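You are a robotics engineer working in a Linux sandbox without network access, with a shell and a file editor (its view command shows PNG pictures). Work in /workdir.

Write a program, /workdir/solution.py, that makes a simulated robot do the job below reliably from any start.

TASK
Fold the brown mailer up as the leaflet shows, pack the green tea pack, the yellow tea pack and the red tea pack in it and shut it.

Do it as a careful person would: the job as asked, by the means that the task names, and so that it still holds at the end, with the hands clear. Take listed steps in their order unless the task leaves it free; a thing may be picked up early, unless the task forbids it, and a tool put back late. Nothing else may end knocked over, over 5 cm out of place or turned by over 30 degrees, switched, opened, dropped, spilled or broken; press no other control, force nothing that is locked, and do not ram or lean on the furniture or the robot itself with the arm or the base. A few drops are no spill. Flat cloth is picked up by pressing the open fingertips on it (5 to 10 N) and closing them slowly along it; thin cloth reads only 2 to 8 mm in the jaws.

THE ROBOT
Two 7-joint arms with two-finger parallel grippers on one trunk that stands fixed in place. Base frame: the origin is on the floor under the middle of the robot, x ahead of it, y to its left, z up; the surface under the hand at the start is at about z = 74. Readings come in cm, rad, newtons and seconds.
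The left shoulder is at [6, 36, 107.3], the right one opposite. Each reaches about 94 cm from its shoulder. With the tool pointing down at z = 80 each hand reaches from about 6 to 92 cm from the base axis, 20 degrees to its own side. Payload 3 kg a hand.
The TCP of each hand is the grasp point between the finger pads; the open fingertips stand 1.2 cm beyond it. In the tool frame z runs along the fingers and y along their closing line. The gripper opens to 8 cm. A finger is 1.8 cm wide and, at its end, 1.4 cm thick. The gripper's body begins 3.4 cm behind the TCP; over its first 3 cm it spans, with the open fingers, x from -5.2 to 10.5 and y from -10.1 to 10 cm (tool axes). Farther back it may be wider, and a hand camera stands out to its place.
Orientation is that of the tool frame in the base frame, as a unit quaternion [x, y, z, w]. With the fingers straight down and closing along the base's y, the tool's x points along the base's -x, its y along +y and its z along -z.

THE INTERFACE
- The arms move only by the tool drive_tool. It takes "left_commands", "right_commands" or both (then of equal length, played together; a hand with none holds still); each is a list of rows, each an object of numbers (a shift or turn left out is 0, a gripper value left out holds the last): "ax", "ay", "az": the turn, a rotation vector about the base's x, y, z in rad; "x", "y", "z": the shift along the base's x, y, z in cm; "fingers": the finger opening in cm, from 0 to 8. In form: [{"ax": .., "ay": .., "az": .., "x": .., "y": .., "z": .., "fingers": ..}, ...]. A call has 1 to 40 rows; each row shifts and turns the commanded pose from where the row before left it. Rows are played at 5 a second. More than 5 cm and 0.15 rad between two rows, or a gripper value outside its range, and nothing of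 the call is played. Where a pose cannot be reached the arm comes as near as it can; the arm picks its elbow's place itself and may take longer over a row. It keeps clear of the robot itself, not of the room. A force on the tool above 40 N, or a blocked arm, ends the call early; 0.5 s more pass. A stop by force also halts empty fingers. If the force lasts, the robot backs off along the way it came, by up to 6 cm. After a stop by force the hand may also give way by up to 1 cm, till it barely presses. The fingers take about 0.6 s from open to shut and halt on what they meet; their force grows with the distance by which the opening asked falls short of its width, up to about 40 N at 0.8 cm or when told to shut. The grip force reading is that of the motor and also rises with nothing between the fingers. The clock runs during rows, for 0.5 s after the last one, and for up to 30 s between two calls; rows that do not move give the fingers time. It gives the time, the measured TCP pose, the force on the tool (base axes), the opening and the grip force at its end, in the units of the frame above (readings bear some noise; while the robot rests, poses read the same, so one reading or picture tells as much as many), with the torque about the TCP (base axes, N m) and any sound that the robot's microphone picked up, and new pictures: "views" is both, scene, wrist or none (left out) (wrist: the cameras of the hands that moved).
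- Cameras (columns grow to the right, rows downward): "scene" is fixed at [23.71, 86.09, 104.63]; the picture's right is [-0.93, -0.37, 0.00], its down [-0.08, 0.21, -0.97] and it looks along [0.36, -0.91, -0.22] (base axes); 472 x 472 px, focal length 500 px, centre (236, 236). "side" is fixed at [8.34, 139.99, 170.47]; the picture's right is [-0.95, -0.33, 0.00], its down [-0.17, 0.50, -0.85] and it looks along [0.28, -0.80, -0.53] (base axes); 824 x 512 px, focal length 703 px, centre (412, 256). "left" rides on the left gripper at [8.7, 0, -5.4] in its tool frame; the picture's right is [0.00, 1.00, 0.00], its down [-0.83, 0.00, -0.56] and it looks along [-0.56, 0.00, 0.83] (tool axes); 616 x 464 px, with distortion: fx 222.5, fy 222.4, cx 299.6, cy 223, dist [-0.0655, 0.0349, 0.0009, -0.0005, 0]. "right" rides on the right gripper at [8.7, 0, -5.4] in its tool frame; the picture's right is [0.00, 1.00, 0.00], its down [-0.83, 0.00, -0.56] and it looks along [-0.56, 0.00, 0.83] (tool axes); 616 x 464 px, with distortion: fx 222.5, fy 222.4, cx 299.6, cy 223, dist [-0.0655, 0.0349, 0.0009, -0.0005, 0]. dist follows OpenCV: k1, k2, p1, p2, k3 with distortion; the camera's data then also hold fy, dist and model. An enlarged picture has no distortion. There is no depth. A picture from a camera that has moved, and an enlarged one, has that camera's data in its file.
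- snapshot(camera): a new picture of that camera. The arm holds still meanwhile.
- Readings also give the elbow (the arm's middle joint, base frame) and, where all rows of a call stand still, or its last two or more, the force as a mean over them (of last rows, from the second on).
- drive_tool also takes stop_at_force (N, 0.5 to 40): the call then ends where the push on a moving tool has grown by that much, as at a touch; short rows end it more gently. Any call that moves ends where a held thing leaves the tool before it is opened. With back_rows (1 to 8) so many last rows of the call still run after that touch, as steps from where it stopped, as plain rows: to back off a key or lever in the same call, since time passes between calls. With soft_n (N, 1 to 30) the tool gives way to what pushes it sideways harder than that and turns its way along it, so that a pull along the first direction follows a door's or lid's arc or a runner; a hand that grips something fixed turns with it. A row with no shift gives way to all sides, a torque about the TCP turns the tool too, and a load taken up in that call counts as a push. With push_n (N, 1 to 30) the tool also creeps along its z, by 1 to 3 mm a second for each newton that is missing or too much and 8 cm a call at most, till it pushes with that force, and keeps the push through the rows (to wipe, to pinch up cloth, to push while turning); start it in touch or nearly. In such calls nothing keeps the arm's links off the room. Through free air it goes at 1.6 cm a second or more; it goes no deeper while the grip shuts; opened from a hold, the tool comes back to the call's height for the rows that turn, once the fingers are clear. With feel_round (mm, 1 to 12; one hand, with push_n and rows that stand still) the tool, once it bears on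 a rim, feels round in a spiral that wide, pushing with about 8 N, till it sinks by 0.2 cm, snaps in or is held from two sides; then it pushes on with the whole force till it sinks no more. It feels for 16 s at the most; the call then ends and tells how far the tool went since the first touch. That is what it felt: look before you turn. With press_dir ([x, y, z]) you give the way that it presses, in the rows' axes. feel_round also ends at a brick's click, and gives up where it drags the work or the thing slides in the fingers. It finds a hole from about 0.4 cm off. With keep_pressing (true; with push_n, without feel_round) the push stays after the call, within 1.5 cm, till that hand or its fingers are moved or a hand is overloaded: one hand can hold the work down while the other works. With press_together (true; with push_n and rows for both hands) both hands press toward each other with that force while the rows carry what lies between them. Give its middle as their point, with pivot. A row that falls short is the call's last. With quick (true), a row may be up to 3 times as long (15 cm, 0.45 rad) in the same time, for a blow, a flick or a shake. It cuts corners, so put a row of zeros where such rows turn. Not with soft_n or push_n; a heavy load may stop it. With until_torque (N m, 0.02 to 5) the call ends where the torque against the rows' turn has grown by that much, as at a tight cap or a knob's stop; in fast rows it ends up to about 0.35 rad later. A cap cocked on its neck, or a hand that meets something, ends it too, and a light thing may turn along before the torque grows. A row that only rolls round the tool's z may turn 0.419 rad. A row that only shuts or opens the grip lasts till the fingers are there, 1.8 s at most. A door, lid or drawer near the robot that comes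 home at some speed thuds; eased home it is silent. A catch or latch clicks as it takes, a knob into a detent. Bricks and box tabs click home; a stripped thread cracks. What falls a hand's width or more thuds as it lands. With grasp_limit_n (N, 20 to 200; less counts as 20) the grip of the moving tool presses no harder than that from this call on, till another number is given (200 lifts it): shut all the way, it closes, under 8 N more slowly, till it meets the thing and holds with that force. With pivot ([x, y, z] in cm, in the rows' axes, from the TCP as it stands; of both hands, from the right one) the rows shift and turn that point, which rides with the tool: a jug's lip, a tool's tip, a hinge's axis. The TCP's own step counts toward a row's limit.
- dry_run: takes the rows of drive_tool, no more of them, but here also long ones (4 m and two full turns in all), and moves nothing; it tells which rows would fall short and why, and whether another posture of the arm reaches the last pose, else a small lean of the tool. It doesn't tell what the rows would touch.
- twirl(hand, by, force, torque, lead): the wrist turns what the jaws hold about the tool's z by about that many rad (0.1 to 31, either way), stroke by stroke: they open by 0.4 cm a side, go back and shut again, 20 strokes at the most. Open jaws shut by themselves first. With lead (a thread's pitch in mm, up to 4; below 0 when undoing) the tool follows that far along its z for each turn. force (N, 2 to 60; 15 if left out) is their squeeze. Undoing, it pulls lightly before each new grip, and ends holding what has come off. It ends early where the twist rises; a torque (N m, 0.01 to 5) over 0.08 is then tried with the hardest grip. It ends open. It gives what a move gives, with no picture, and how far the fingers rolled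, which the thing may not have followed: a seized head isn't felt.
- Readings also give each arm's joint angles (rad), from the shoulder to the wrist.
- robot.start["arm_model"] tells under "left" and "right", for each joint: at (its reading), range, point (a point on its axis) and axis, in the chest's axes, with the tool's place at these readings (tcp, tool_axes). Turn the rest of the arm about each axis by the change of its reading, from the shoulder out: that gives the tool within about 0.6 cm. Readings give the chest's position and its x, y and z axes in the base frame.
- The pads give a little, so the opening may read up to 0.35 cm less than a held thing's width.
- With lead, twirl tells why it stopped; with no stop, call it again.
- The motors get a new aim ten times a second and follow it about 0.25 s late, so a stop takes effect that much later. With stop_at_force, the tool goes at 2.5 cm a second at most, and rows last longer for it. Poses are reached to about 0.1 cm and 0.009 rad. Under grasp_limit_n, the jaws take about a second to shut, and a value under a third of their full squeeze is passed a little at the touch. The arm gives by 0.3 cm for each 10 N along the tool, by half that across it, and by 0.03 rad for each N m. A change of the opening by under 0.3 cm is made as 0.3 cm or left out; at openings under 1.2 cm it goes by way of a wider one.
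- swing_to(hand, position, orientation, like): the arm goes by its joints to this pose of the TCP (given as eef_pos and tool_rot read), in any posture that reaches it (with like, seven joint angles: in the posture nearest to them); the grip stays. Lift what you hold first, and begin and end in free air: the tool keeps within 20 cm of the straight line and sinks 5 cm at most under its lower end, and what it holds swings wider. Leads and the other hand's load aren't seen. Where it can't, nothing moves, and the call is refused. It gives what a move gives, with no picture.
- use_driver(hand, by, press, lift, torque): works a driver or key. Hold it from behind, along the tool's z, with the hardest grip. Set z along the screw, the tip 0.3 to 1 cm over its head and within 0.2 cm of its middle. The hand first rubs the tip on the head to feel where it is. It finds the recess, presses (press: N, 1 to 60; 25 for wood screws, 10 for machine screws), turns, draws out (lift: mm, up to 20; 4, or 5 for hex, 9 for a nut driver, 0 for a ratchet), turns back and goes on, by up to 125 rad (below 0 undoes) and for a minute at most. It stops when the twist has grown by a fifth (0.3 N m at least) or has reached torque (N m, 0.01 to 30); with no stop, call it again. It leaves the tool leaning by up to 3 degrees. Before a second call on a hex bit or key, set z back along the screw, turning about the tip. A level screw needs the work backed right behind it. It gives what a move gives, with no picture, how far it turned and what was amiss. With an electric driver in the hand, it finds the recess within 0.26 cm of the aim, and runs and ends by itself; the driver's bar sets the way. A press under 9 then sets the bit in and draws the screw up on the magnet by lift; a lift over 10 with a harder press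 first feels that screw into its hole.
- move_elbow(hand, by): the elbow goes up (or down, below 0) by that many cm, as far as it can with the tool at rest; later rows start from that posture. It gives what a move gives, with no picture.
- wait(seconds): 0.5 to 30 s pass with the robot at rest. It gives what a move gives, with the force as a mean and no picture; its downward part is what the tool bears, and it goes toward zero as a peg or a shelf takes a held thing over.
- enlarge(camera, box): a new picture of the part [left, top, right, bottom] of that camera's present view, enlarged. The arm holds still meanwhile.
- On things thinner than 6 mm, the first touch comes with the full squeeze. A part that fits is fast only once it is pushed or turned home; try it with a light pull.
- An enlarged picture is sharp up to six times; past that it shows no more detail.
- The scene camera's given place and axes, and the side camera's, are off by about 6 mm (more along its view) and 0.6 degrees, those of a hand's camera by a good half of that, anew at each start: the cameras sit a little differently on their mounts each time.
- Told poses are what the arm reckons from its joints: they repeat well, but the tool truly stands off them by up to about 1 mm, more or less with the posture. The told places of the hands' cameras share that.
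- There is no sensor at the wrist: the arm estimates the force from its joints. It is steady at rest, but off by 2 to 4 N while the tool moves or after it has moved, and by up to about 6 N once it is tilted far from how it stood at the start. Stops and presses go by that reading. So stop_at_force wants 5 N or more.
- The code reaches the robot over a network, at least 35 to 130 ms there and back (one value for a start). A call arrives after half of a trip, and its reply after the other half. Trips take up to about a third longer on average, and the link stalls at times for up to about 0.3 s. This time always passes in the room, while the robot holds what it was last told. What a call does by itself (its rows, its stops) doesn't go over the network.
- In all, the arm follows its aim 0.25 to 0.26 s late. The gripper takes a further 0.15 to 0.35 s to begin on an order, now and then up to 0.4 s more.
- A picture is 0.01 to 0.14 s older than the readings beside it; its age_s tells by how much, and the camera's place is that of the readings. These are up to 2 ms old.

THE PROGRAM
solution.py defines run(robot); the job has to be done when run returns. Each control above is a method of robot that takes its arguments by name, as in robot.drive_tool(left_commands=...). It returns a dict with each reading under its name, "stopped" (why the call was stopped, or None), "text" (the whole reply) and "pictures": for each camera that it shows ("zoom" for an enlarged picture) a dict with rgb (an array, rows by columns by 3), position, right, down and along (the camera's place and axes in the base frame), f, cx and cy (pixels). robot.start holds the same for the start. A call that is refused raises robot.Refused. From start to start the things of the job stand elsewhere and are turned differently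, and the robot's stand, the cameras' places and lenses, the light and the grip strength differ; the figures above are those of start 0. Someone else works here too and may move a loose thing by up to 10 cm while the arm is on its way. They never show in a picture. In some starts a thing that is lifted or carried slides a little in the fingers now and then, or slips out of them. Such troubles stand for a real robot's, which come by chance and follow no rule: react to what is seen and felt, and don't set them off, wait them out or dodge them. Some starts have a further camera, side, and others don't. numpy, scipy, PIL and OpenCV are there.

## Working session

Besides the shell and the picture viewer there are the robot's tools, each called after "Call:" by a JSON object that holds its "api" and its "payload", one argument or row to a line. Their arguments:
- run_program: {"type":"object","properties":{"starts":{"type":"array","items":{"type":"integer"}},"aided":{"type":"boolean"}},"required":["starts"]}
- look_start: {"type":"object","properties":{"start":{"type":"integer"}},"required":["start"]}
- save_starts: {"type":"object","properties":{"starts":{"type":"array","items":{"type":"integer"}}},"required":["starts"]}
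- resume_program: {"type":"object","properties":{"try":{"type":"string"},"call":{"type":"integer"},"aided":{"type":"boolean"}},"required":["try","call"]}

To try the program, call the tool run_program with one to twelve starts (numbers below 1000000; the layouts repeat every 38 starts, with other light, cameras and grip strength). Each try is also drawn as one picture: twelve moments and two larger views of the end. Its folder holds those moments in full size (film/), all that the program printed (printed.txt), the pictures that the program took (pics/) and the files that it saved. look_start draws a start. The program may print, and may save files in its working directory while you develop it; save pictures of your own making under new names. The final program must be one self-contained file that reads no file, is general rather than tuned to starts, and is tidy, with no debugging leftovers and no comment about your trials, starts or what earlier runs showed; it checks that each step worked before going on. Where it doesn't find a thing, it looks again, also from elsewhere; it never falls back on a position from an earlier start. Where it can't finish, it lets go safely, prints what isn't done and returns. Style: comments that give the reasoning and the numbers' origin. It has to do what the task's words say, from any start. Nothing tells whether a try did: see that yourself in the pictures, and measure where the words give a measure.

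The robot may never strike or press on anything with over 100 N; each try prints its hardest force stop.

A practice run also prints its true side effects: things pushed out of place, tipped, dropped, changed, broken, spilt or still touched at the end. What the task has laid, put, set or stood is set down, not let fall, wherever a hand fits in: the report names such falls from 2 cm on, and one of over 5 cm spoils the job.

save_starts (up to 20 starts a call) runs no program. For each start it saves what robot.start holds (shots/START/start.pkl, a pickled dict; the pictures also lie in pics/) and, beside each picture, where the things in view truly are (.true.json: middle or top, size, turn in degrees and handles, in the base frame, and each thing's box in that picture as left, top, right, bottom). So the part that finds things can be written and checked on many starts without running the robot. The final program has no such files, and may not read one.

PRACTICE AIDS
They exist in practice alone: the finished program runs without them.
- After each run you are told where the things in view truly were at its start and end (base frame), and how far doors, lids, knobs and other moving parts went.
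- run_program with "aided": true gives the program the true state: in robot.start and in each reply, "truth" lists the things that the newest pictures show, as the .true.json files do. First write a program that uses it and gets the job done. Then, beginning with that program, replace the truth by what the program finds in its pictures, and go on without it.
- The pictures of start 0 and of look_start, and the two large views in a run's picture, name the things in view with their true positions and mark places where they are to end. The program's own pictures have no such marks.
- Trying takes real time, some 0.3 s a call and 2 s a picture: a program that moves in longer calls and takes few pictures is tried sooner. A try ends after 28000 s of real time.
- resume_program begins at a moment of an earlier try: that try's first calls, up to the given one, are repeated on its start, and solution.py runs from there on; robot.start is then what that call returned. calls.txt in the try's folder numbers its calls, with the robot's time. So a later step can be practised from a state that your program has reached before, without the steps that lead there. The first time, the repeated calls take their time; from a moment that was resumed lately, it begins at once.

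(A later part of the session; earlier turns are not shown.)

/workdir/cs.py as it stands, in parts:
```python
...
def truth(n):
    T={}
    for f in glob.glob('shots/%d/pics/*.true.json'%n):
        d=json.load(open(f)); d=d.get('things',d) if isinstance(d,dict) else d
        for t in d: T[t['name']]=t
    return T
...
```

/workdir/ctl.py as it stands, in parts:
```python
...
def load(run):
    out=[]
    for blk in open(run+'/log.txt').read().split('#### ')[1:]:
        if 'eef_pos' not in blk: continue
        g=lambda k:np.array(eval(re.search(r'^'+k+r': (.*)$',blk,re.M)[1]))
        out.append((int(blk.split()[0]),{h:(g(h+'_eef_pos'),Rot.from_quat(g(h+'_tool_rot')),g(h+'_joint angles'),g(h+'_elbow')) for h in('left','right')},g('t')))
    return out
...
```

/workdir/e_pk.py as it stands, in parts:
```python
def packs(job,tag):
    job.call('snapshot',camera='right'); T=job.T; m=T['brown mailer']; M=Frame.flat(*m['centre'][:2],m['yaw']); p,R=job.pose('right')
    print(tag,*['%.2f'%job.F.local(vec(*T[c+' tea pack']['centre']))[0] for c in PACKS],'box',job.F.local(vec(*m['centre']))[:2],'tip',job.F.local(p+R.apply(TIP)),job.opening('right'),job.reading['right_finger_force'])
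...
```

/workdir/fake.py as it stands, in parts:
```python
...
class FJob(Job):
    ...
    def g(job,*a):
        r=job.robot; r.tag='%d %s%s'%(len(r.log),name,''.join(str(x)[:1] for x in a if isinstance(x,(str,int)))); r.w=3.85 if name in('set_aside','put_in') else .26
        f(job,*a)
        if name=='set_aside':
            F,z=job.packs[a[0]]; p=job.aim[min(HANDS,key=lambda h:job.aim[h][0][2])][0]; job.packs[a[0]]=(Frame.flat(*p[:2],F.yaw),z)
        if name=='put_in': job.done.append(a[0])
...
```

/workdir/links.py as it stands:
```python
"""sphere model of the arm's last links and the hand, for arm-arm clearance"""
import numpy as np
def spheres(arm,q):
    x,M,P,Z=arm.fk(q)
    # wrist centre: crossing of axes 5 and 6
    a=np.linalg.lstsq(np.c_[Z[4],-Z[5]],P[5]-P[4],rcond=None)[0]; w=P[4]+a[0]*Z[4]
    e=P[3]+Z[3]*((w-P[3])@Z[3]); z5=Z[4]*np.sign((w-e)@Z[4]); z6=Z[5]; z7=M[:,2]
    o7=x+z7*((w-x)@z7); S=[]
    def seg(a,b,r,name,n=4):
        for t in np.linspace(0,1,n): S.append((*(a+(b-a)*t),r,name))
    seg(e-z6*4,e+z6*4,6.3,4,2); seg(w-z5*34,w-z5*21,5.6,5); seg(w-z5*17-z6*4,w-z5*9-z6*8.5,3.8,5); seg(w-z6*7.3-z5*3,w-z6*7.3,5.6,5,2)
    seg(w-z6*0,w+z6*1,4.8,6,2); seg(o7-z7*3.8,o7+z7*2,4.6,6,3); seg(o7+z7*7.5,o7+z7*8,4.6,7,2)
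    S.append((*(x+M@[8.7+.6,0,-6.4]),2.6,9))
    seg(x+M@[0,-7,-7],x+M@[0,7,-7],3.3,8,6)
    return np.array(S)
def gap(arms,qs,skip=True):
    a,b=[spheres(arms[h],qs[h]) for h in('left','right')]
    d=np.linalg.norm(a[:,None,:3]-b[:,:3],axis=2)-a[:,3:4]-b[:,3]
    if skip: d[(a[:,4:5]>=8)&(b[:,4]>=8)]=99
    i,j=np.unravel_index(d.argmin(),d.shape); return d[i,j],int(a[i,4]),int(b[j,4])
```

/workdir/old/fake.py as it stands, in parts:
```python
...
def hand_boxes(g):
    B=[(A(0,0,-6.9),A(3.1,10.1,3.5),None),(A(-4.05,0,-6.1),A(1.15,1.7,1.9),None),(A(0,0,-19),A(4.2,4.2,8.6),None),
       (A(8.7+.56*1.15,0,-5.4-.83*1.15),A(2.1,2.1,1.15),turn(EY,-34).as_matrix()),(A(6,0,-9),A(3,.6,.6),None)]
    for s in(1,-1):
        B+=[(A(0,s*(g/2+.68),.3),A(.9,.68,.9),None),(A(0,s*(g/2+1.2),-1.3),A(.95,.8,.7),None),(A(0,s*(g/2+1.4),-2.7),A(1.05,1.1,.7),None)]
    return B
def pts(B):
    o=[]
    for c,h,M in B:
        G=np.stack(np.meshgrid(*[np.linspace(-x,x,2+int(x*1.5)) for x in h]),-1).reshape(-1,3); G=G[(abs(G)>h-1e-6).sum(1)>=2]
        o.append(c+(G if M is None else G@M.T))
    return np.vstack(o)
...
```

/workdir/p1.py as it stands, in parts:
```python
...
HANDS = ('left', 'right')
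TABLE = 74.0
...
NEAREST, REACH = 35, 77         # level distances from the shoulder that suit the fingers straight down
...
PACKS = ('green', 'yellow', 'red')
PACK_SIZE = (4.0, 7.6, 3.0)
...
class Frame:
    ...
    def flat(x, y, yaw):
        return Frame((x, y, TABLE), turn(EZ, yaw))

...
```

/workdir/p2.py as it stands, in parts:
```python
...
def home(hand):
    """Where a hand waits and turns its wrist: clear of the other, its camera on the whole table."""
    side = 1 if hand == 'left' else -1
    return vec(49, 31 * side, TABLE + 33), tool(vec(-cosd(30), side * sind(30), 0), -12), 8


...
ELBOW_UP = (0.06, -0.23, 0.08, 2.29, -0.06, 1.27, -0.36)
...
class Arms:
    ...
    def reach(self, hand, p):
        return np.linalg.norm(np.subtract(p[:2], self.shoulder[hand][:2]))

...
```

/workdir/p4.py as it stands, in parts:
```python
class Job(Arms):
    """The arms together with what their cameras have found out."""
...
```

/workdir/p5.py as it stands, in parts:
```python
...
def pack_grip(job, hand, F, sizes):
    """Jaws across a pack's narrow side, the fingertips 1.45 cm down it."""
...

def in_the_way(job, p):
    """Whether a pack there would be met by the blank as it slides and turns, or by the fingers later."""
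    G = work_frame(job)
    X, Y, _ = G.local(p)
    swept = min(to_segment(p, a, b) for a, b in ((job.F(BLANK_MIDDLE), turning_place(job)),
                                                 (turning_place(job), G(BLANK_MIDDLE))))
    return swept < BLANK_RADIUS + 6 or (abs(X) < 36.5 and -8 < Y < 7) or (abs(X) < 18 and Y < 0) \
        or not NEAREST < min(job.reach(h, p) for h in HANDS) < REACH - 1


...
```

View /workdir/m2.png

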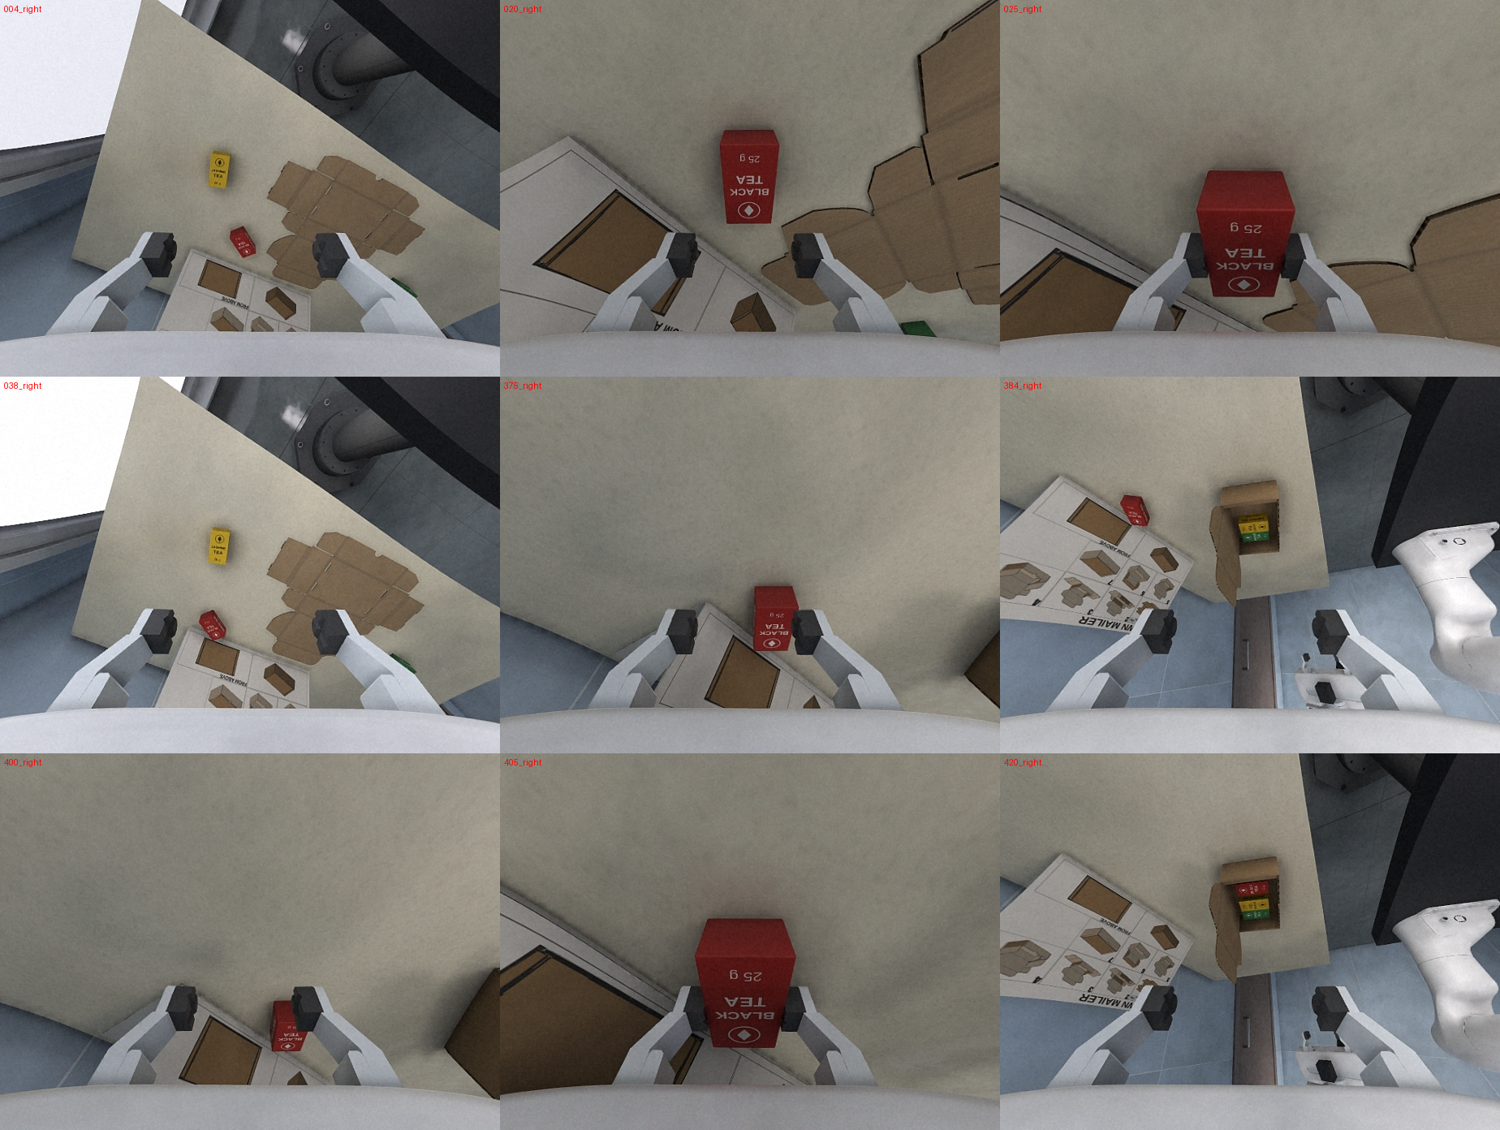

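```bash
cd /workdir && python - <<'E'
from PIL import Image, ImageDraw
import numpy as np, json
d='runs/152_start1047/pics/'
A=[np.array(Image.open(d+n+'.png').convert('RGB')).astype(float) for n in ('359_right','384_right','420_right')]
for n in ('359_right','384_right','420_right'): print(json.load(open(d+n+'.json'))['position'])
ims=[A[0],A[1],np.clip(128+2*(A[1]-A[0]),0,255),np.clip(128+2*(A[2]-A[1]),0,255)]
ims=[i[90:330,:360] for i in ims]
Image.fromarray(np.vstack([np.hstack(ims[:2]),np.hstack(ims[2:])]).astype('u1')).resize((1260,840)).save('m2.png')
E
ls shots | tr '\n' ' '; ls shots/9/pics 2>/dev/null; python - <<'E'
import json,glob
f=sorted(glob.glob('/workdir/shots/0/pics/*.true.json'))
for x in f:
    t=json.load(open(x))
    T=t if isinstance(t,list) else t.get('things',t)
    print(x,[ (a.get('name')) for a in T] if isinstance(T,list) else list(T))
E
cat fake.py | head -80; cat mk
```

```text
[38.41, -33.79, 108.19]
[38.3, -33.61, 108.13]
[38.3, -33.62, 108.17]
0 1 10 11 12 13 14 15 16 17 18 19 2 20 2000 2001 2002 2003 2004 2005 2006 2007 2008 2009 2010 2011 2012 2013 2014 2015 2016 2017 2018 2019 2020 2021 2022 2023 2024 2025 2026 2027 2028 2029 2030 2031 2032 2033 2034 2035 2036 2037 2038 2039 2040 2041 2042 2043 2044 2045 2046 2047 2048 2049 2050 2051 2052 2053 2054 2055 2056 2057 2058 2059 21 22 23 24 25 26 27 28 29 3 30 31 32 33 34 35 36 37 4 5 6 7 8 9 000_left.json
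000_left.png
000_left.true.json
000_right.json
000_right.png
000_right.true.json
000_scene.json
000_scene.png
000_scene.true.json
000_side.json
000_side.png
000_side.true.json
/workdir/shots/0/pics/000_left.true.json ['brown mailer', 'green tea pack', 'brown mailer inside', 'yellow tea pack', 'red tea pack', 'brown mailer left back ear', 'brown mailer left lid wing', 'brown mailer left wall top', 'brown mailer left outer wall', 'brown mailer left inner wall', 'brown mailer back wall', 'brown mailer right front ear', 'brown mailer lid', 'brown mailer left front ear', 'brown mailer tuck flap', 'brown mailer front wall']
/workdir/shots/0/pics/000_right.true.json ['brown mailer', 'green tea pack', 'brown mailer inside', 'yellow tea pack', 'red tea pack', 'brown mailer left back ear', 'brown mailer left lid wing', 'brown mailer left wall top', 'brown mailer left outer wall', 'brown mailer left inner wall', 'brown mailer back wall', 'brown mailer right front ear', 'brown mailer lid', 'brown mailer left front ear', 'brown mailer tuck flap', 'brown mailer front wall']
/workdir/shots/0/pics/000_scene.true.json ['brown mailer', 'green tea pack', 'brown mailer inside', 'yellow tea pack', 'red tea pack', 'brown mailer left back ear', 'brown mailer left lid wing', 'brown mailer left wall top', 'brown mailer left outer wall', 'brown mailer left inner wall', 'brown mailer back wall', 'brown mailer right front ear', 'brown mailer lid', 'brown mailer left front ear', 'brown mailer tuck flap', 'brown mailer front wall']
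/workdir/shots/0/pics/000_side.true.json ['brown mailer', 'green tea pack', 'brown mailer inside', 'yellow tea pack', 'red tea pack', 'brown mailer left back ear', 'brown mailer left lid wing', 'brown mailer left wall top', 'brown mailer left outer wall', 'brown mailer left inner wall', 'brown mailer back wall', 'brown mailer right front ear', 'brown mailer lid', 'brown mailer left front ear', 'brown mailer tuck flap', 'brown mailer front wall']
"""kinematic stand-in for the whole job: joint margins and clearances per step. fake.py N [N...] [-v]"""
import numpy as np,pickle,sys,json,glob,os,traceback
def where(): return ' '.join('%s:%d'%(f.name,f.lineno) for f in traceback.extract_stack() if f.filename=='<string>' and f.name not in('call','go'))
G={}; exec(''.join(open('p%d.py'%i).read() for i in range(1,7)),G); globals().update(G)
O={}; exec(open('old/core.py').read(),O); Arm=O['Arm']; A=vec
from links import gap
from cs import truth
exec(open('old/fake.py').read().split('from links import gap')[1].split('class Fake')[0])
FAR=dict(zip(range(38),[91,78,92,77,84,90,81,79,78,90,91,87,94,95,83,85,89,86,86,84,88,81,89,81,90,102,99,82,87,80,80,89,94,88,95,88,89,82]))
BODY=pts(hand_boxes(0)[:5]); PT={}
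class Fake:
    Refused=KeyError
    def __init__(s,n):
        s.start=pickle.load(open('/workdir/shots/%d/start.pkl'%n,'rb')); s.arm={h:Arm(s.start,h) for h in HANDS}
        s.p={h:(A(*s.start[h+'_eef_pos']),Rot.from_quat(s.start[h+'_tool_rot'])) for h in HANDS}; s.g={h:8 for h in HANDS}; s.q={h:s.arm[h].q0 for h in HANDS}; s.tag='start'; s.log={}; s.t=0; s.n=0; s.w=.26; s.last=None
    def reply(s):
        r={'stopped':None,'text':'heard: click, click'}; s.n+=1
        for h in HANDS: r.update({h+'_eef_pos':s.p[h][0],h+'_tool_rot':s.p[h][1].as_quat(),h+'_joint angles':s.q[h],h+'_opening':max(s.w,s.g[h])})
        return r
    def swing_to(s,hand,position,orientation,like):
        s.p[hand]=(A(*position),Rot.from_quat(orientation)); s.q[hand]=s.arm[hand].ik(*s.p[hand],like,6,0)[0]; s.t+=2; return s.reply()
    def dry_run(s,**k):
        R={h:k[h+'_commands'] for h in HANDS}; q=dict(s.q); p=dict(s.p)
        for i in range(len(R['left'])):
            for t in range(6):
                for h in R:
                    d=A(*[R[h][i].get(a,0) for a in('x','y','z','ax','ay','az')])/6; p[h]=(p[h][0]+d[:3],Rot.from_rotvec(d[3:])*p[h][1]); q[h],e=s.arm[h].ik(*p[h],q[h],4,0)
                    if e<0: return {'text':'fall short'}
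            if gap(s.arm,q)[0]<1.5: return {'text':'fall short'}
        return {'text':''}
    def wait(s,seconds): s.t+=seconds; return s.reply()
    def drive_tool(s,**k):
        R={h:k[h+'_commands'] for h in HANDS if h+'_commands' in k}; m=s.log.setdefault(s.tag,{'left':(9,0),'right':(9,0),'hh':99,'ww':(99,),'z':99,'v':(0,''),'el':0})
        for i in range(len(next(iter(R.values())))):
            s.t+=.2; moved=0
            for h in R:
                r=R[h][i]; d=A(*[r.get(a,0) for a in('x','y','z','ax','ay','az')]); s.g[h]=r.get('fingers',s.g[h])
                assert np.linalg.norm(d[:3])<5 and np.linalg.norm(d[3:])<.15
                if not d.any(): continue
                s.p[h]=(s.p[h][0]+d[:3],Rot.from_rotvec(d[3:])*s.p[h][1]); moved=1
                s.q[h],e=s.arm[h].ik(*s.p[h],q0:=s.q[h],4,0); m["v"]=max(m["v"],(abs(s.q[h]-q0).max()/max(np.linalg.norm(d[:3])/30,np.linalg.norm(d[3:]),.03),h[0]+str(1+abs(s.q[h]-q0).argmax()))); m["el"]=max(m["el"],abs(s.arm[h].fk(s.q[h])[2][3][1])); L=s.arm[h].lim
                if hasattr(s,'V'): s.V[h]=max(s.V[h],abs(s.q[h]-q0).max()/max(np.linalg.norm(d[:3])/30,np.linalg.norm(d[3:]),.03)); s.E[h]=max(s.E[h],abs(s.arm[h].fk(s.q[h])[2][3][1]))
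                m[h]=min(m[h],(e,1+int(np.minimum(s.q[h]-L[:,0],L[:,1]-s.q[h]).argmin())))
                if e<float(os.environ.get('M',-99)) and s.last!=(s.n,h): s.last=(s.n,h); print('  ',s.tag,s.n,h,round(e,2),s.p[h][0].round(1),s.p[h][1].apply(EX).round(2),s.p[h][1].apply(EZ).round(2),s.q[h].round(2),where())
                m['z']=min(m['z'],(s.p[h][1].apply(BODY)+s.p[h][0])[:,2].min()-TABLE)
            (a,Ra),(b,Rb)=s.p['left'],s.p['right']
            if moved:
                w=gap(s.arm,s.q); m['ww']=min(m['ww'],w)
                if w[0]<float(os.environ.get('W',-99)) and s.last!=s.n: s.last=s.n; print('  ',s.tag,s.n,'links',np.round(w,1),a.round(1),b.round(1),where())
            if moved and np.linalg.norm(a-b)<32:
                Ba,Bb=hand_boxes(s.g['left']),hand_boxes(s.g['right'])
                m['hh']=min(m['hh'],sdf(Bb,Rb.inv().apply(Ra.apply(BODY)+a-b)).min(),sdf(Ba,Ra.inv().apply(Rb.apply(BODY)+b-a)).min())
        s.t+=.5
        return s.reply()
class FJob(Job):
    def view(s,h):
        class V:
            def mask(s,c): pass
            def project(s,c): pass
            def sample(s,*a): return vec(0)
        return V()
    def confirm(s,hands): pass
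    def locate(s,*a,**k): s.share=1; s.F=s.F or s.F0; s.angles.setdefault('lid',0)
    def measure(s,c,ch): return s.angles.setdefault(c,0)
    def search(s,f,v): return f(v)
    def find_table(s): s.table=s.table0
    def find_pack(s,c,*a): return s.packs[c][0]
def wrapf(name):
    f=G[name]
    def g(job,*a):
        r=job.robot; r.tag='%d %s%s'%(len(r.log),name,''.join(str(x)[:1] for x in a if isinstance(x,(str,int)))); r.w=3.85 if name in('set_aside','put_in') else .26
        f(job,*a)
        if name=='set_aside':
            F,z=job.packs[a[0]]; p=job.aim[min(HANDS,key=lambda h:job.aim[h][0][2])][0]; job.packs[a[0]]=(Frame.flat(*p[:2],F.yaw),z)
        if name=='put_in': job.done.append(a[0])
    G[name]=g
for name in 'set_aside put_in fold_ear slide_blank raise_walls roll_side lock_side turn_ear_in fold_wing start_tuck crease_tuck shut_lid'.split(): wrapf(name)
G['is_packed']=lambda job,c:c in job.done
def trial(n,upto=9,verbose=False,setup=None):
    r=Fake(n); j=FJob(r); T=truth(n); m=T['brown mailer']; j.F0=Frame.flat(*m['centre'][:2],m['yaw']); j.table0=(min(51,FAR[n]-48),FAR[n],-50 if m['centre'][1]>6 else -58,54 if m['centre'][1]<-4 else 62); j.done=[]
#!/bin/bash
# mk            final program ; mk dev [e.py]   with instrumentation ; mk res RUN CALL [e.py]  resume build
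cd /workdir; cat p1.py p2.py p3.py p4.py p5.py p6.py > solution.py
if [ "$1" = dev ]; then echo "STATE=None" >> solution.py; cat dev.py $2 >> solution.py; fi
if [ "$1" = res ]; then cat model.py >> solution.py; python - $2 $3 >> solution.py <<'P'
import sys,glob
L=[l for l in open(glob.glob('runs/%s*'%sys.argv[1])[0]+'/states.txt') if int(l.split()[0])<=int(sys.argv[2])]
print('STATE=%s; N0=%s'%(L[-1].split(' ',1)[1].strip(),sys.argv[2]))
P
cat dev.py $4 >> solution.py; fi
```

View /workdir/m2.png

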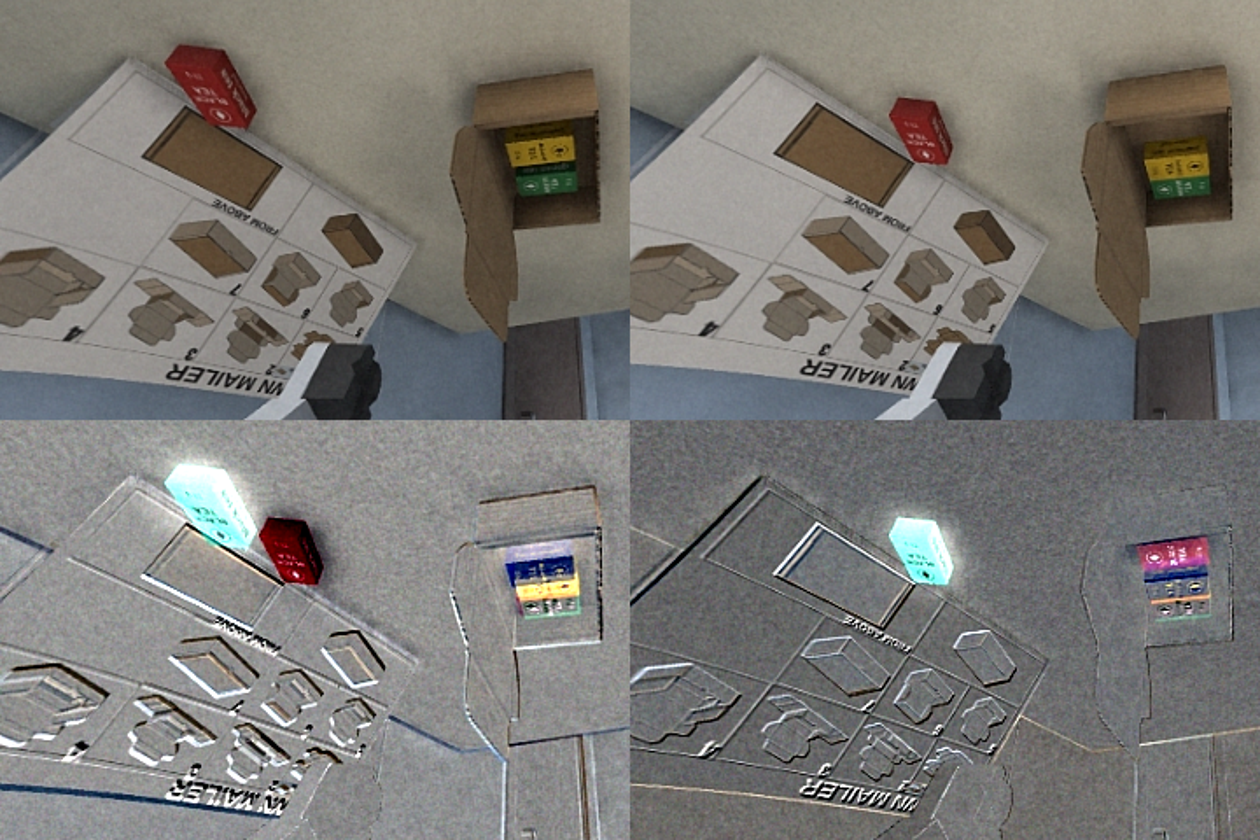

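```bash
cd /workdir && cat cs.py | head -30; cat t_all.py | head -50; grep -n "def hand_boxes" -A14 old/fake.py
```

```text
import json,glob,numpy as np,pickle,cv2
from vis import project
def truth(n):
    T={}
    for f in glob.glob('shots/%d/pics/*.true.json'%n):
        d=json.load(open(f)); d=d.get('things',d) if isinstance(d,dict) else d
        for t in d: T[t['name']]=t
    return T
if __name__=='__main__':
  rows={}
  for n in range(38):
    T=truth(n); s=pickle.load(open('shots/%d/start.pkl'%n,'rb')); m=T['brown mailer']
    def loc(t,X,Y,z): a=np.radians(t['yaw']); return np.stack([t['centre'][0]+np.cos(a)*X-np.sin(a)*Y,t['centre'][1]+np.sin(a)*X+np.cos(a)*Y,0*X+z],-1)
    for h in('left','right'):
        c=s['pictures'][h]; I=np.log(cv2.GaussianBlur(c['rgb'].astype('f4'),(0,0),1)+4); Fe=np.stack([I[...,0]-I[...,2],I[...,0]-I[...,1],I[...,1]],-1)
        def samp(P):
            uv,z=project(c,P.reshape(-1,3)); ok=(z>5)&(uv[:,0]>2)&(uv[:,0]<613)&(uv[:,1]>2)&(uv[:,1]<275); uv=uv[ok].astype(int); return Fe[uv[:,1],uv[:,0]]
        X,Y=np.meshgrid(np.arange(-8,8,.3),np.arange(-10,22,.3)); card=samp(loc(m,X,Y,74.3))
        x,y=np.meshgrid(np.arange(51,77,.4),np.arange(-55,55,.4)); P=np.stack([x,y,0*x+74],-1).reshape(-1,3); ok=np.linalg.norm(P[:,:2]-loc(m,np.array(0.),np.array(4.9),0)[:2],axis=1)>26
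        for k in('green','yellow','red'): ok&=np.linalg.norm(P[:,:2]-T[k+' tea pack']['centre'][:2],axis=1)>10
        tab=samp(P[ok])
        if len(tab)<200: continue
        w=np.median(tab,0); rows.setdefault('white',[]).append([w,w,w]); rows.setdefault('table',[]).append(np.percentile(tab-w,[2,50,98],axis=0))
        if len(card)>300: rows.setdefault('card',[]).append(np.percentile(card-w,[3,50,97],axis=0))
        for k in('green','yellow','red'):
            X,Y=np.meshgrid(np.arange(-1.6,1.6,.1),np.arange(-3.4,3.4,.1)); v=samp(loc(T[k+' tea pack'],X,Y,77))
            if len(v)>1500: rows.setdefault(k,[]).append(np.percentile(v-w,[25,50,75],axis=0))
  np.set_printoptions(precision=2,suppress=True)
  for k,v in rows.items():
    v=np.array(v); print(k,len(v),*['\n   %s lo %s med %s hi %s'%(nm,*[np.percentile(v[:,j,i],[0,50,100]) for j in range(3)]) for i,nm in enumerate(('R/B','R/G','G'))])
"""Fold the mailer from its flat blank, pack the three tea packs in it and shut it.

The hand cameras find everything by laying a jointed model of the mailer on the
outline of its colour. The work then goes: packs out of the way, blank slid to where
both arms reach it, ears, front and back wall, side walls with their tabs, packs,
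wings, tuck and lid. A crease keeps about 58 % of the angle it was held at, so
whatever has to stand by itself is overbent first.

Lengths are in cm, angles in degrees and forces in N.
"""
from itertools import product

import cv2
import numpy as np
from scipy.ndimage import map_coordinates
from scipy.optimize import brentq, least_squares
from scipy.spatial.transform import Rotation as Rot

HANDS = ('left', 'right')
TABLE = 74.0
EX, EY, EZ = np.eye(3)

# The gripper. Where the robot's description has no figure, it is read off the pictures.
TIP = np.array([0, 0, 1.2])     # middle of the fingertips in the tool frame
FINGER = 1.35                   # thickness of a fingertip
PALM = 4.6                      # from the fingertips to the gripper's body
REACH = 77                      # level distance from the shoulder with the fingers straight down

# The mailer, measured on top views of the blank. Its frame has the origin under the
# middle of the floor, X along the long side and Y toward the lid.
HALF = 0.15                     # half the card's thickness
SIDE_X, WALL_Y = 9.83, 5.91     # creases round the floor
EAR_X, EAR_LENGTH = 9.48, 5.47  # the ears' creases, and from there to their ends
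SIDE_LENGTH = 12.07             # outer wall, top strip and inner wall lying flat
WING_X = 8.72                   # the wings' creases
LID_LENGTH, TUCK_LENGTH = 11.44, 5.16
LID_HINGE = np.array([0, WALL_Y, 5.94])             # with the back wall upright
BLANK_MIDDLE, BLANK_RADIUS = (0, 4.9, 0), 24.4      # the circle round the flat blank

PACKS = ('green', 'yellow', 'red')
PACK_SIZE = (4.0, 7.6, 3.0)


class Trouble(Exception):
    """A step did not work out; the text says how."""


# ---------------------------------------------------------------- geometry

def vec(*v):
5:def hand_boxes(g):
6-    B=[(A(0,0,-6.9),A(3.1,10.1,3.5),None),(A(-4.05,0,-6.1),A(1.15,1.7,1.9),None),(A(0,0,-19),A(4.2,4.2,8.6),None),
7-       (A(8.7+.56*1.15,0,-5.4-.83*1.15),A(2.1,2.1,1.15),turn(EY,-34).as_matrix()),(A(6,0,-9),A(3,.6,.6),None)]
8-    for s in(1,-1):
9-        B+=[(A(0,s*(g/2+.68),.3),A(.9,.68,.9),None),(A(0,s*(g/2+1.2),-1.3),A(.95,.8,.7),None),(A(0,s*(g/2+1.4),-2.7),A(1.05,1.1,.7),None)]
10-    return B
11-def pts(B):
12-    o=[]
13-    for c,h,M in B:
14-        G=np.stack(np.meshgrid(*[np.linspace(-x,x,2+int(x*1.5)) for x in h]),-1).reshape(-1,3); G=G[(abs(G)>h-1e-6).sum(1)>=2]
15-        o.append(c+(G if M is None else G@M.T))
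16-    return np.vstack(o)
17-def sdf(B,P):
18-    d=[]
19-    for c,h,M in B:
```

```bash
cd /workdir && python - <<'E'
from PIL import Image
import numpy as np
ims=[Image.open('shots/%d/pics/000_%s.png'%(n,c)).convert('RGB') for n,c in ((21,'left'),(21,'right'),(21,'scene'))]
W=Image.new('RGB',(616*2+472,472))
x=0
for i in ims: W.paste(i,(x,0)); x+=i.width
W.save('m2.png')
E
```

```text
(no output)
```

View /workdir/m2.png

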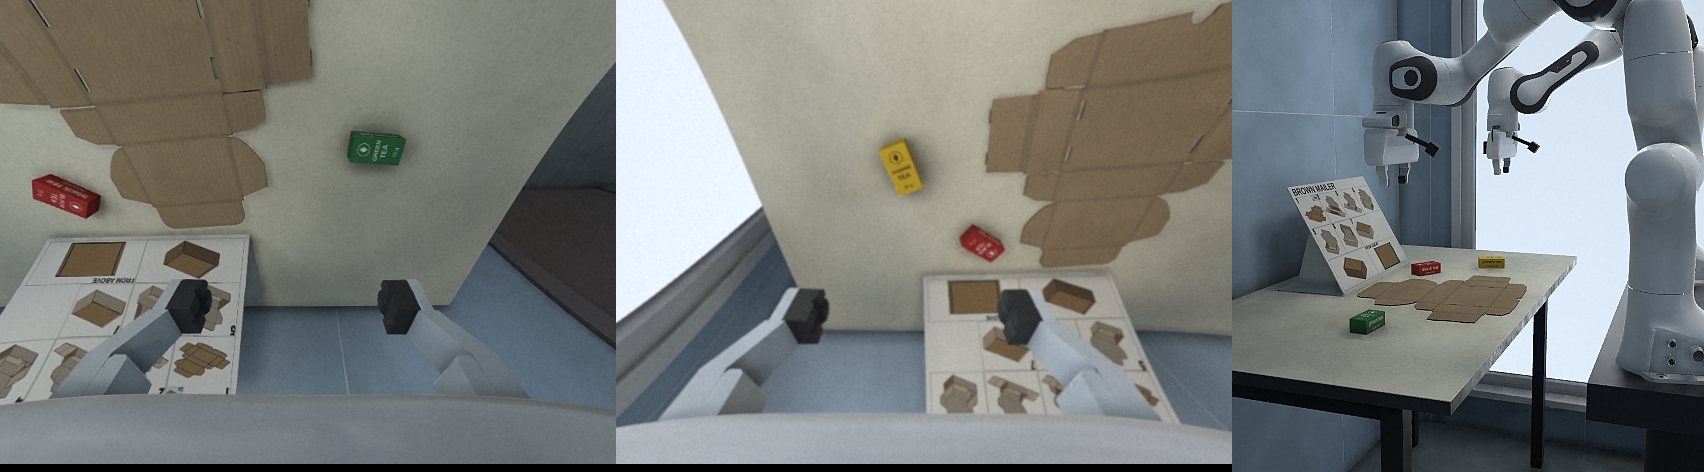

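```bash
cd /workdir && cat > lf.py <<'E'
"""clearance of the gripper to the leaflet at the pack picks, all layouts (true places)"""
import numpy as np,pickle,sys
G={}; exec(''.join(open('p%d.py'%i).read() for i in range(1,7)),G); globals().update(G); A=vec
from cs import truth
src=open('old/fake.py').read(); exec(src[src.index('def hand_boxes'):src.index('def sdf')])
FAR=dict(zip(range(38),[91,78,92,77,84,90,81,79,78,90,91,87,94,95,83,85,89,86,86,84,88,81,89,81,90,102,99,82,87,80,80,89,94,88,95,88,89,82]))
class R0:
    Refused=KeyError
    def __init__(s,n): s.start=pickle.load(open('shots/%d/start.pkl'%n,'rb'))
def clear(far,p,R,g=5.5):
    P=R.apply(pts(hand_boxes(g)))+p; P=P[abs(P[:,1])<38]
    return (far+(P[:,2]-TABLE)*np.tan(np.radians(28))-P[:,0]).min() if len(P) else 99
for n in range(38):
    j=Job(R0(n)); T=truth(n); m=T['brown mailer']; j.F=Frame.flat(*m['centre'][:2],m['yaw']); far=FAR[n]
    j.table=(min(51,far-48),far,-50 if m['centre'][1]>6 else -58,54 if m['centre'][1]<-4 else 62)
    for h in HANDS: j.aim[h]=home(h)[:2]; j.reading[h+'_joint angles']=list(ELBOW_UP)
    j.packs={c:(Frame.flat(*T[c+' tea pack']['centre'][:2],T[c+' tea pack']['yaw']),dict(zip('xyz',PACK_SIZE))) for c in PACKS}
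    out=[]
    def take(job,c,aside=0):
        F,s=job.packs[c]; h=min(HANDS,key=lambda h:job.reach(h,F.p)); g=pack_grip(job,h,F,s); st.update(c=c,g=g); return h,g[:2]
    def low(job,h,w):
        F,s=job.packs[st['c']]; new=F.p+w[0]-st['g'][0]
        out.append('%s (%.0f,%.0f)[%.0f]->(%.0f,%.0f)[%.0f] d%.0f'%(st['c'][0],*F.p[:2],clear(far,*st['g'][:2]),*new[:2],clear(far,*w[:2]),np.linalg.norm(new-F.p)))
        job.packs[st['c']]=(Frame(new,F.R),s)
    st={}; G.update(take_pack=take,lower=low,carry=lambda *a:None,release=lambda *a:None)
    for _ in range(4):
        b=[c for c in PACKS if G['in_the_way'](j,j.packs[c][0].p)]
        if b:
            try: G['set_aside'](j,max(b,key=lambda c:abs(j.packs[c][0].p[1])))
            except Trouble as t: out.append(str(t))
    fin=[]
    for c in PACKS:
        take(j,c); fin.append(clear(far,*st['g'][:2]))
    print(n,'far',far,'; '.join(out),'| final pick %.0f'%min(fin))
E
python lf.py
```

```text
0 far 91 g (54,36)[30]->(52,38)[32] d3; r (51,-28)[36]->(51,-33)[36] d5; y (65,-27)[19]->(65,-32)[19] d5 | final pick 19
1 far 78 y (37,-38)[32]->(43,-38)[27] d6; r (64,-23)[12]->(68,-32)[8] d9; g (62,18)[10]->(66,28)[6] d11 | final pick 6
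2 far 92  | final pick 9
3 far 77 g (54,29)[22]->(56,37)[19] d9; y (42,-28)[33]->(47,-34)[28] d8; r (56,-27)[14]->(58,-33)[12] d6 | final pick 12
4 far 84 y (48,-24)[32]->(51,-33)[29] d9; r (41,-8)[36]->(62,-33)[15] d32 | final pick 15
5 far 90 g (57,34)[29]->(57,38)[32] d4; y (59,-33)[27]->(59,-36)[27] d3 | final pick 18
6 far 81 y (58,-30)[20]->(59,-33)[19] d3; r (76,-21)[-2]->(78,-24)[-4] d4; g (73,20)[1]->(76,23)[-2] d4 | final pick -4
7 far 79 y (51,-14)[27]->(50,-33)[27] d19; r (69,-13)[3]->(78,-22)[-6] d13 | final pick -6
8 far 78 g (60,31)[12]->(65,36)[11] d7; y (54,-22)[18]->(56,-33)[17] d11; r (42,-20)[31]->(46,-37)[27] d17 | final pick 11
9 far 90 g (69,32)[17]->(70,35)[18] d3; y (52,-29)[35]->(52,-33)[35] d4; r (69,-22)[13]->(73,-28)[10] d7 | final pick 10
10 far 91 y (50,-33)[34]->(61,-42)[24] d14; g (60,32)[28]->(60,37)[29] d5 | final pick 24
11 far 87 y (62,-24)[21]->(65,-32)[18] d9; r (86,-20)[0]->(79,-23)[7] d7 | final pick 5
12 far 94 g (81,36)[12]->(79,39)[14] d4; y (56,-28)[36]->(54,-33)[38] d5; r (57,-21)[35]->(65,-33)[27] d14 | final pick 14
13 far 95 g (57,27)[35]->(59,38)[35] d11; r (79,-24)[10]->(79,-29)[9] d5 | final pick 9
14 far 83 r (49,-31)[30]->(51,-33)[30] d3 | final pick 9
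15 far 85 g (62,21)[15]->(69,28)[9] d10 | final pick 9
16 far 89 y (48,-35)[38]->(49,-37)[38] d2; g (60,29)[22]->(68,29)[14] d8 | final pick 14
17 far 86 y (64,-26)[20]->(65,-32)[19] d6; r (68,-16)[11]->(77,-25)[2] d13 | final pick 2
18 far 86 g (72,24)[7]->(74,26)[5] d3 | final pick 4
19 far 84 g (57,39)[22]->(57,45)[23] d6; r (51,-24)[29]->(51,-33)[29] d9 | final pick 13
20 far 88 r (49,-27)[32]->(51,-33)[30] d6 | final pick 15
21 far 81 g (64,34)[10]->(64,36)[10] d2; r (72,-18)[2]->(78,-24)[-4] d9 | final pick -4
22 far 89 y (62,-28)[19]->(63,-35)[19] d7; g (75,15)[9]->(78,21)[5] d7 | final pick 5
23 far 81 g (58,32)[15]->(60,37)[14] d5; r (66,-27)[11]->(68,-31)[9] d5; y (56,-24)[18]->(52,-33)[22] d10 | final pick 9
24 far 90 r (57,-34)[26]->(59,-36)[24] d3; g (62,24)[22]->(68,29)[16] d8 | final pick 16
25 far 102 y (75,-24)[22]->(78,-30)[19] d6 | final pick 19
26 far 99 y (71,-37)[27]->(72,-41)[27] d4; r (88,-27)[7]->(79,-49)[99] d23; g (79,20)[18]->(79,28)[18] d8 | final pick 18
27 far 82 y (58,-16)[17]->(59,-33)[16] d18; r (75,-14)[4]->(79,-23)[-0] d10 | final pick -0
28 far 87 r (58,-25)[27]->(59,-33)[26] d8; y (49,-17)[31]->(49,-37)[34] d20 | final pick 21
29 far 80 g (56,33)[17]->(56,38)[17] d5; y (59,-29)[14]->(59,-33)[14] d4; r (44,-26)[29]->(48,-37)[25] d12 | final pick 14
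30 far 80 g (57,42)[19]->(60,47)[19] d5; r (61,-27)[12]->(64,-32)[9] d6; y (50,-16)[23]->(50,-33)[24] d18 | final pick 9
31 far 89 r (83,-34)[-1]->(79,-34)[3] d4; g (69,20)[14]->(72,26)[10] d6 | final pick 3
32 far 94 y (75,-25)[12]->(78,-27)[9] d4; r (64,-23)[28]->(68,-32)[24] d10 | final pick 9
33 far 88 g (59,29)[22]->(60,37)[21] d8; y (64,-28)[17]->(65,-32)[16] d4; r (49,-22)[32]->(51,-33)[30] d11 | final pick 16
34 far 95 y (51,-32)[37]->(55,-34)[33] d5 | final pick 13
35 far 88 r (51,-28)[32]->(51,-33)[33] d5; y (72,-27)[10]->(73,-28)[8] d2 | final pick 8
36 far 89 y (57,-28)[31]->(59,-33)[28] d5; r (48,-26)[33]->(49,-37)[33] d11; g (47,23)[35]->(49,31)[33] d9 | final pick 28
37 far 82 g (61,31)[13]->(64,36)[11] d6; y (42,-30)[36]->(43,-38)[37] d9; r (59,-21)[20]->(59,-33)[21] d12 | final pick 11
```

```bash
cd /workdir && grep -n "def in_the_way" -A10 p*.py | head -14 && python - <<'E'
import glob
f=[p for p in sorted(glob.glob('p[1-6].py')) if 'def in_the_way' in open(p).read()][0]
s=open(f).read()
old='''    """Whether a pack there would be met by the blank as it slides and turns, or by the fingers later."""
'''
new='''    """Whether a pack there would be met by the blank as it slides and turns or by the fingers later,
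    or be hard to take. The gripper's body stands out by 10.5 cm, where the leaflet has leant back by 3."""
'''
assert old in s; s=s.replace(old,new)
old='''        or not NEAREST < min(job.reach(h, p) for h in HANDS) < REACH - 1
'''
new='''        or not NEAREST < min(job.reach(h, p) for h in HANDS) < REACH - 1 or p[0] > job.table[1] - 8
'''
assert old in s; s=s.replace(old,new)
open(f,'w').write(s)
E
python lf.py
```

```text
p5.py:62:def in_the_way(job, p):
p5.py-63-    """Whether a pack there would be met by the blank as it slides and turns, or by the fingers later."""
p5.py-64-    G = work_frame(job)
p5.py-65-    X, Y, _ = G.local(p)
p5.py-66-    swept = min(to_segment(p, a, b) for a, b in ((job.F(BLANK_MIDDLE), turning_place(job)),
p5.py-67-                                                 (turning_place(job), G(BLANK_MIDDLE))))
p5.py-68-    return swept < BLANK_RADIUS + 6 or (abs(X) < 36.5 and -8 < Y < 7) or (abs(X) < 18 and Y < 0) \
p5.py-69-        or not NEAREST < min(job.reach(h, p) for h in HANDS) < REACH - 1
p5.py-70-
p5.py-71-
p5.py-72-def set_aside(job, colour):
0 far 91 g (54,36)[30]->(52,38)[32] d3; r (51,-28)[36]->(51,-33)[36] d5; y (65,-27)[19]->(65,-32)[19] d5 | final pick 19
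1 far 78 y (37,-38)[32]->(43,-38)[27] d6; r (64,-23)[12]->(68,-32)[8] d9; g (62,18)[10]->(66,28)[6] d11 | final pick 6
2 far 92  | final pick 9
3 far 77 g (54,29)[22]->(56,37)[19] d9; y (42,-28)[33]->(47,-34)[28] d8; r (56,-27)[14]->(58,-33)[12] d6 | final pick 12
4 far 84 y (48,-24)[32]->(51,-33)[29] d9; r (41,-8)[36]->(62,-33)[15] d32 | final pick 15
5 far 90 g (57,34)[29]->(57,38)[32] d4; y (59,-33)[27]->(59,-36)[27] d3 | final pick 18
6 far 81 y (58,-30)[20]->(59,-33)[19] d3; r (76,-21)[-2]->(71,-30)[3] d10; g (73,20)[1]->(71,28)[3] d8 | final pick 3
7 far 79 y (51,-14)[27]->(50,-33)[27] d19; r (69,-13)[3]->(69,-30)[3] d17 | final pick 3
8 far 78 g (60,31)[12]->(65,36)[11] d7; y (54,-22)[18]->(56,-33)[17] d11; r (42,-20)[31]->(46,-37)[27] d17 | final pick 11
9 far 90 g (69,32)[17]->(70,35)[18] d3; y (52,-29)[35]->(52,-33)[35] d4; r (69,-22)[13]->(73,-28)[10] d7 | final pick 10
10 far 91 y (50,-33)[34]->(61,-42)[24] d14; g (60,32)[28]->(60,37)[29] d5 | final pick 24
11 far 87 y (62,-24)[21]->(65,-32)[18] d9; r (86,-20)[0]->(77,-25)[9] d10 | final pick 7
12 far 94 g (81,36)[12]->(79,39)[14] d4; y (56,-28)[36]->(54,-33)[38] d5; r (57,-21)[35]->(65,-33)[27] d14 | final pick 14
13 far 95 g (57,27)[35]->(59,38)[35] d11; r (79,-24)[10]->(79,-29)[9] d5 | final pick 9
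14 far 83 r (49,-31)[30]->(51,-33)[30] d3 | final pick 9
15 far 85 g (62,21)[15]->(69,28)[9] d10 | final pick 9
16 far 89 y (48,-35)[38]->(49,-37)[38] d2; g (60,29)[22]->(68,29)[14] d8 | final pick 14
17 far 86 y (64,-26)[20]->(65,-32)[19] d6; r (68,-16)[11]->(76,-26)[3] d13 | final pick 3
18 far 86 y (80,-32)[4]->(76,-31)[8] d5; g (72,24)[7]->(74,26)[5] d3 | final pick 5
19 far 84 g (57,39)[22]->(57,45)[23] d6; r (51,-24)[29]->(51,-33)[29] d9 | final pick 13
20 far 88 r (49,-27)[32]->(51,-33)[30] d6 | final pick 15
21 far 81 g (64,34)[10]->(64,36)[10] d2; r (72,-18)[2]->(71,-30)[3] d12 | final pick 3
22 far 89 y (62,-28)[19]->(63,-35)[19] d7; g (75,15)[9]->(78,21)[5] d7 | final pick 5
23 far 81 g (58,32)[15]->(60,37)[14] d5; r (66,-27)[11]->(68,-31)[9] d5; y (56,-24)[18]->(52,-33)[22] d10 | final pick 9
24 far 90 r (57,-34)[26]->(59,-36)[24] d3; g (62,24)[22]->(68,29)[16] d8 | final pick 16
25 far 102 y (75,-24)[22]->(78,-30)[19] d6 | final pick 19
26 far 99 y (71,-37)[27]->(72,-41)[27] d4; r (88,-27)[7]->(79,-49)[99] d23; g (79,20)[18]->(79,28)[18] d8 | final pick 18
27 far 82 y (58,-16)[17]->(59,-33)[16] d18; r (75,-14)[4]->(72,-29)[7] d16 | final pick 7
28 far 87 r (58,-25)[27]->(59,-33)[26] d8; y (49,-17)[31]->(49,-37)[34] d20 | final pick 21
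29 far 80 g (56,33)[17]->(56,38)[17] d5; y (59,-29)[14]->(59,-33)[14] d4; r (44,-26)[29]->(48,-37)[25] d12 | final pick 14
30 far 80 g (57,42)[19]->(60,47)[19] d5; r (61,-27)[12]->(64,-32)[9] d6; y (50,-16)[23]->(50,-33)[24] d18 | final pick 9
31 far 89 r (83,-34)[-1]->(79,-34)[3] d4; g (69,20)[14]->(72,26)[10] d6 | final pick 3
32 far 94 y (75,-25)[12]->(78,-27)[9] d4; r (64,-23)[28]->(68,-32)[24] d10 | final pick 9
33 far 88 g (59,29)[22]->(60,37)[21] d8; y (64,-28)[17]->(65,-32)[16] d4; r (49,-22)[32]->(51,-33)[30] d11 | final pick 16
34 far 95 y (51,-32)[37]->(55,-34)[33] d5 | final pick 13
35 far 88 r (51,-28)[32]->(51,-33)[33] d5; y (72,-27)[10]->(73,-28)[8] d2 | final pick 8
36 far 89 y (57,-28)[31]->(59,-33)[28] d5; r (48,-26)[33]->(49,-37)[33] d11; g (47,23)[35]->(49,31)[33] d9 | final pick 28
37 far 82 g (61,31)[13]->(64,36)[11] d6; y (42,-30)[36]->(43,-38)[37] d9; r (59,-21)[20]->(59,-33)[21] d12 | final pick 11
```

```bash
cd /workdir && ./mk && python -m py_compile solution.py && diff solution.py old/c17/solution.py; mkdir -p old/c18 && cp p[1-6].py solution.py old/c18/
```

```text
813,814c813
<     """Whether a pack there would be met by the blank as it slides and turns or by the fingers later,
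<     or be hard to take. The gripper's body stands out by 10.5 cm, where the leaflet has leant back by 3."""
---
>     """Whether a pack there would be met by the blank as it slides and turns, or by the fingers later."""
820c819
<         or not NEAREST < min(job.reach(h, p) for h in HANDS) < REACH - 1 or p[0] > job.table[1] - 8
---
>         or not NEAREST < min(job.reach(h, p) for h in HANDS) < REACH - 1
```

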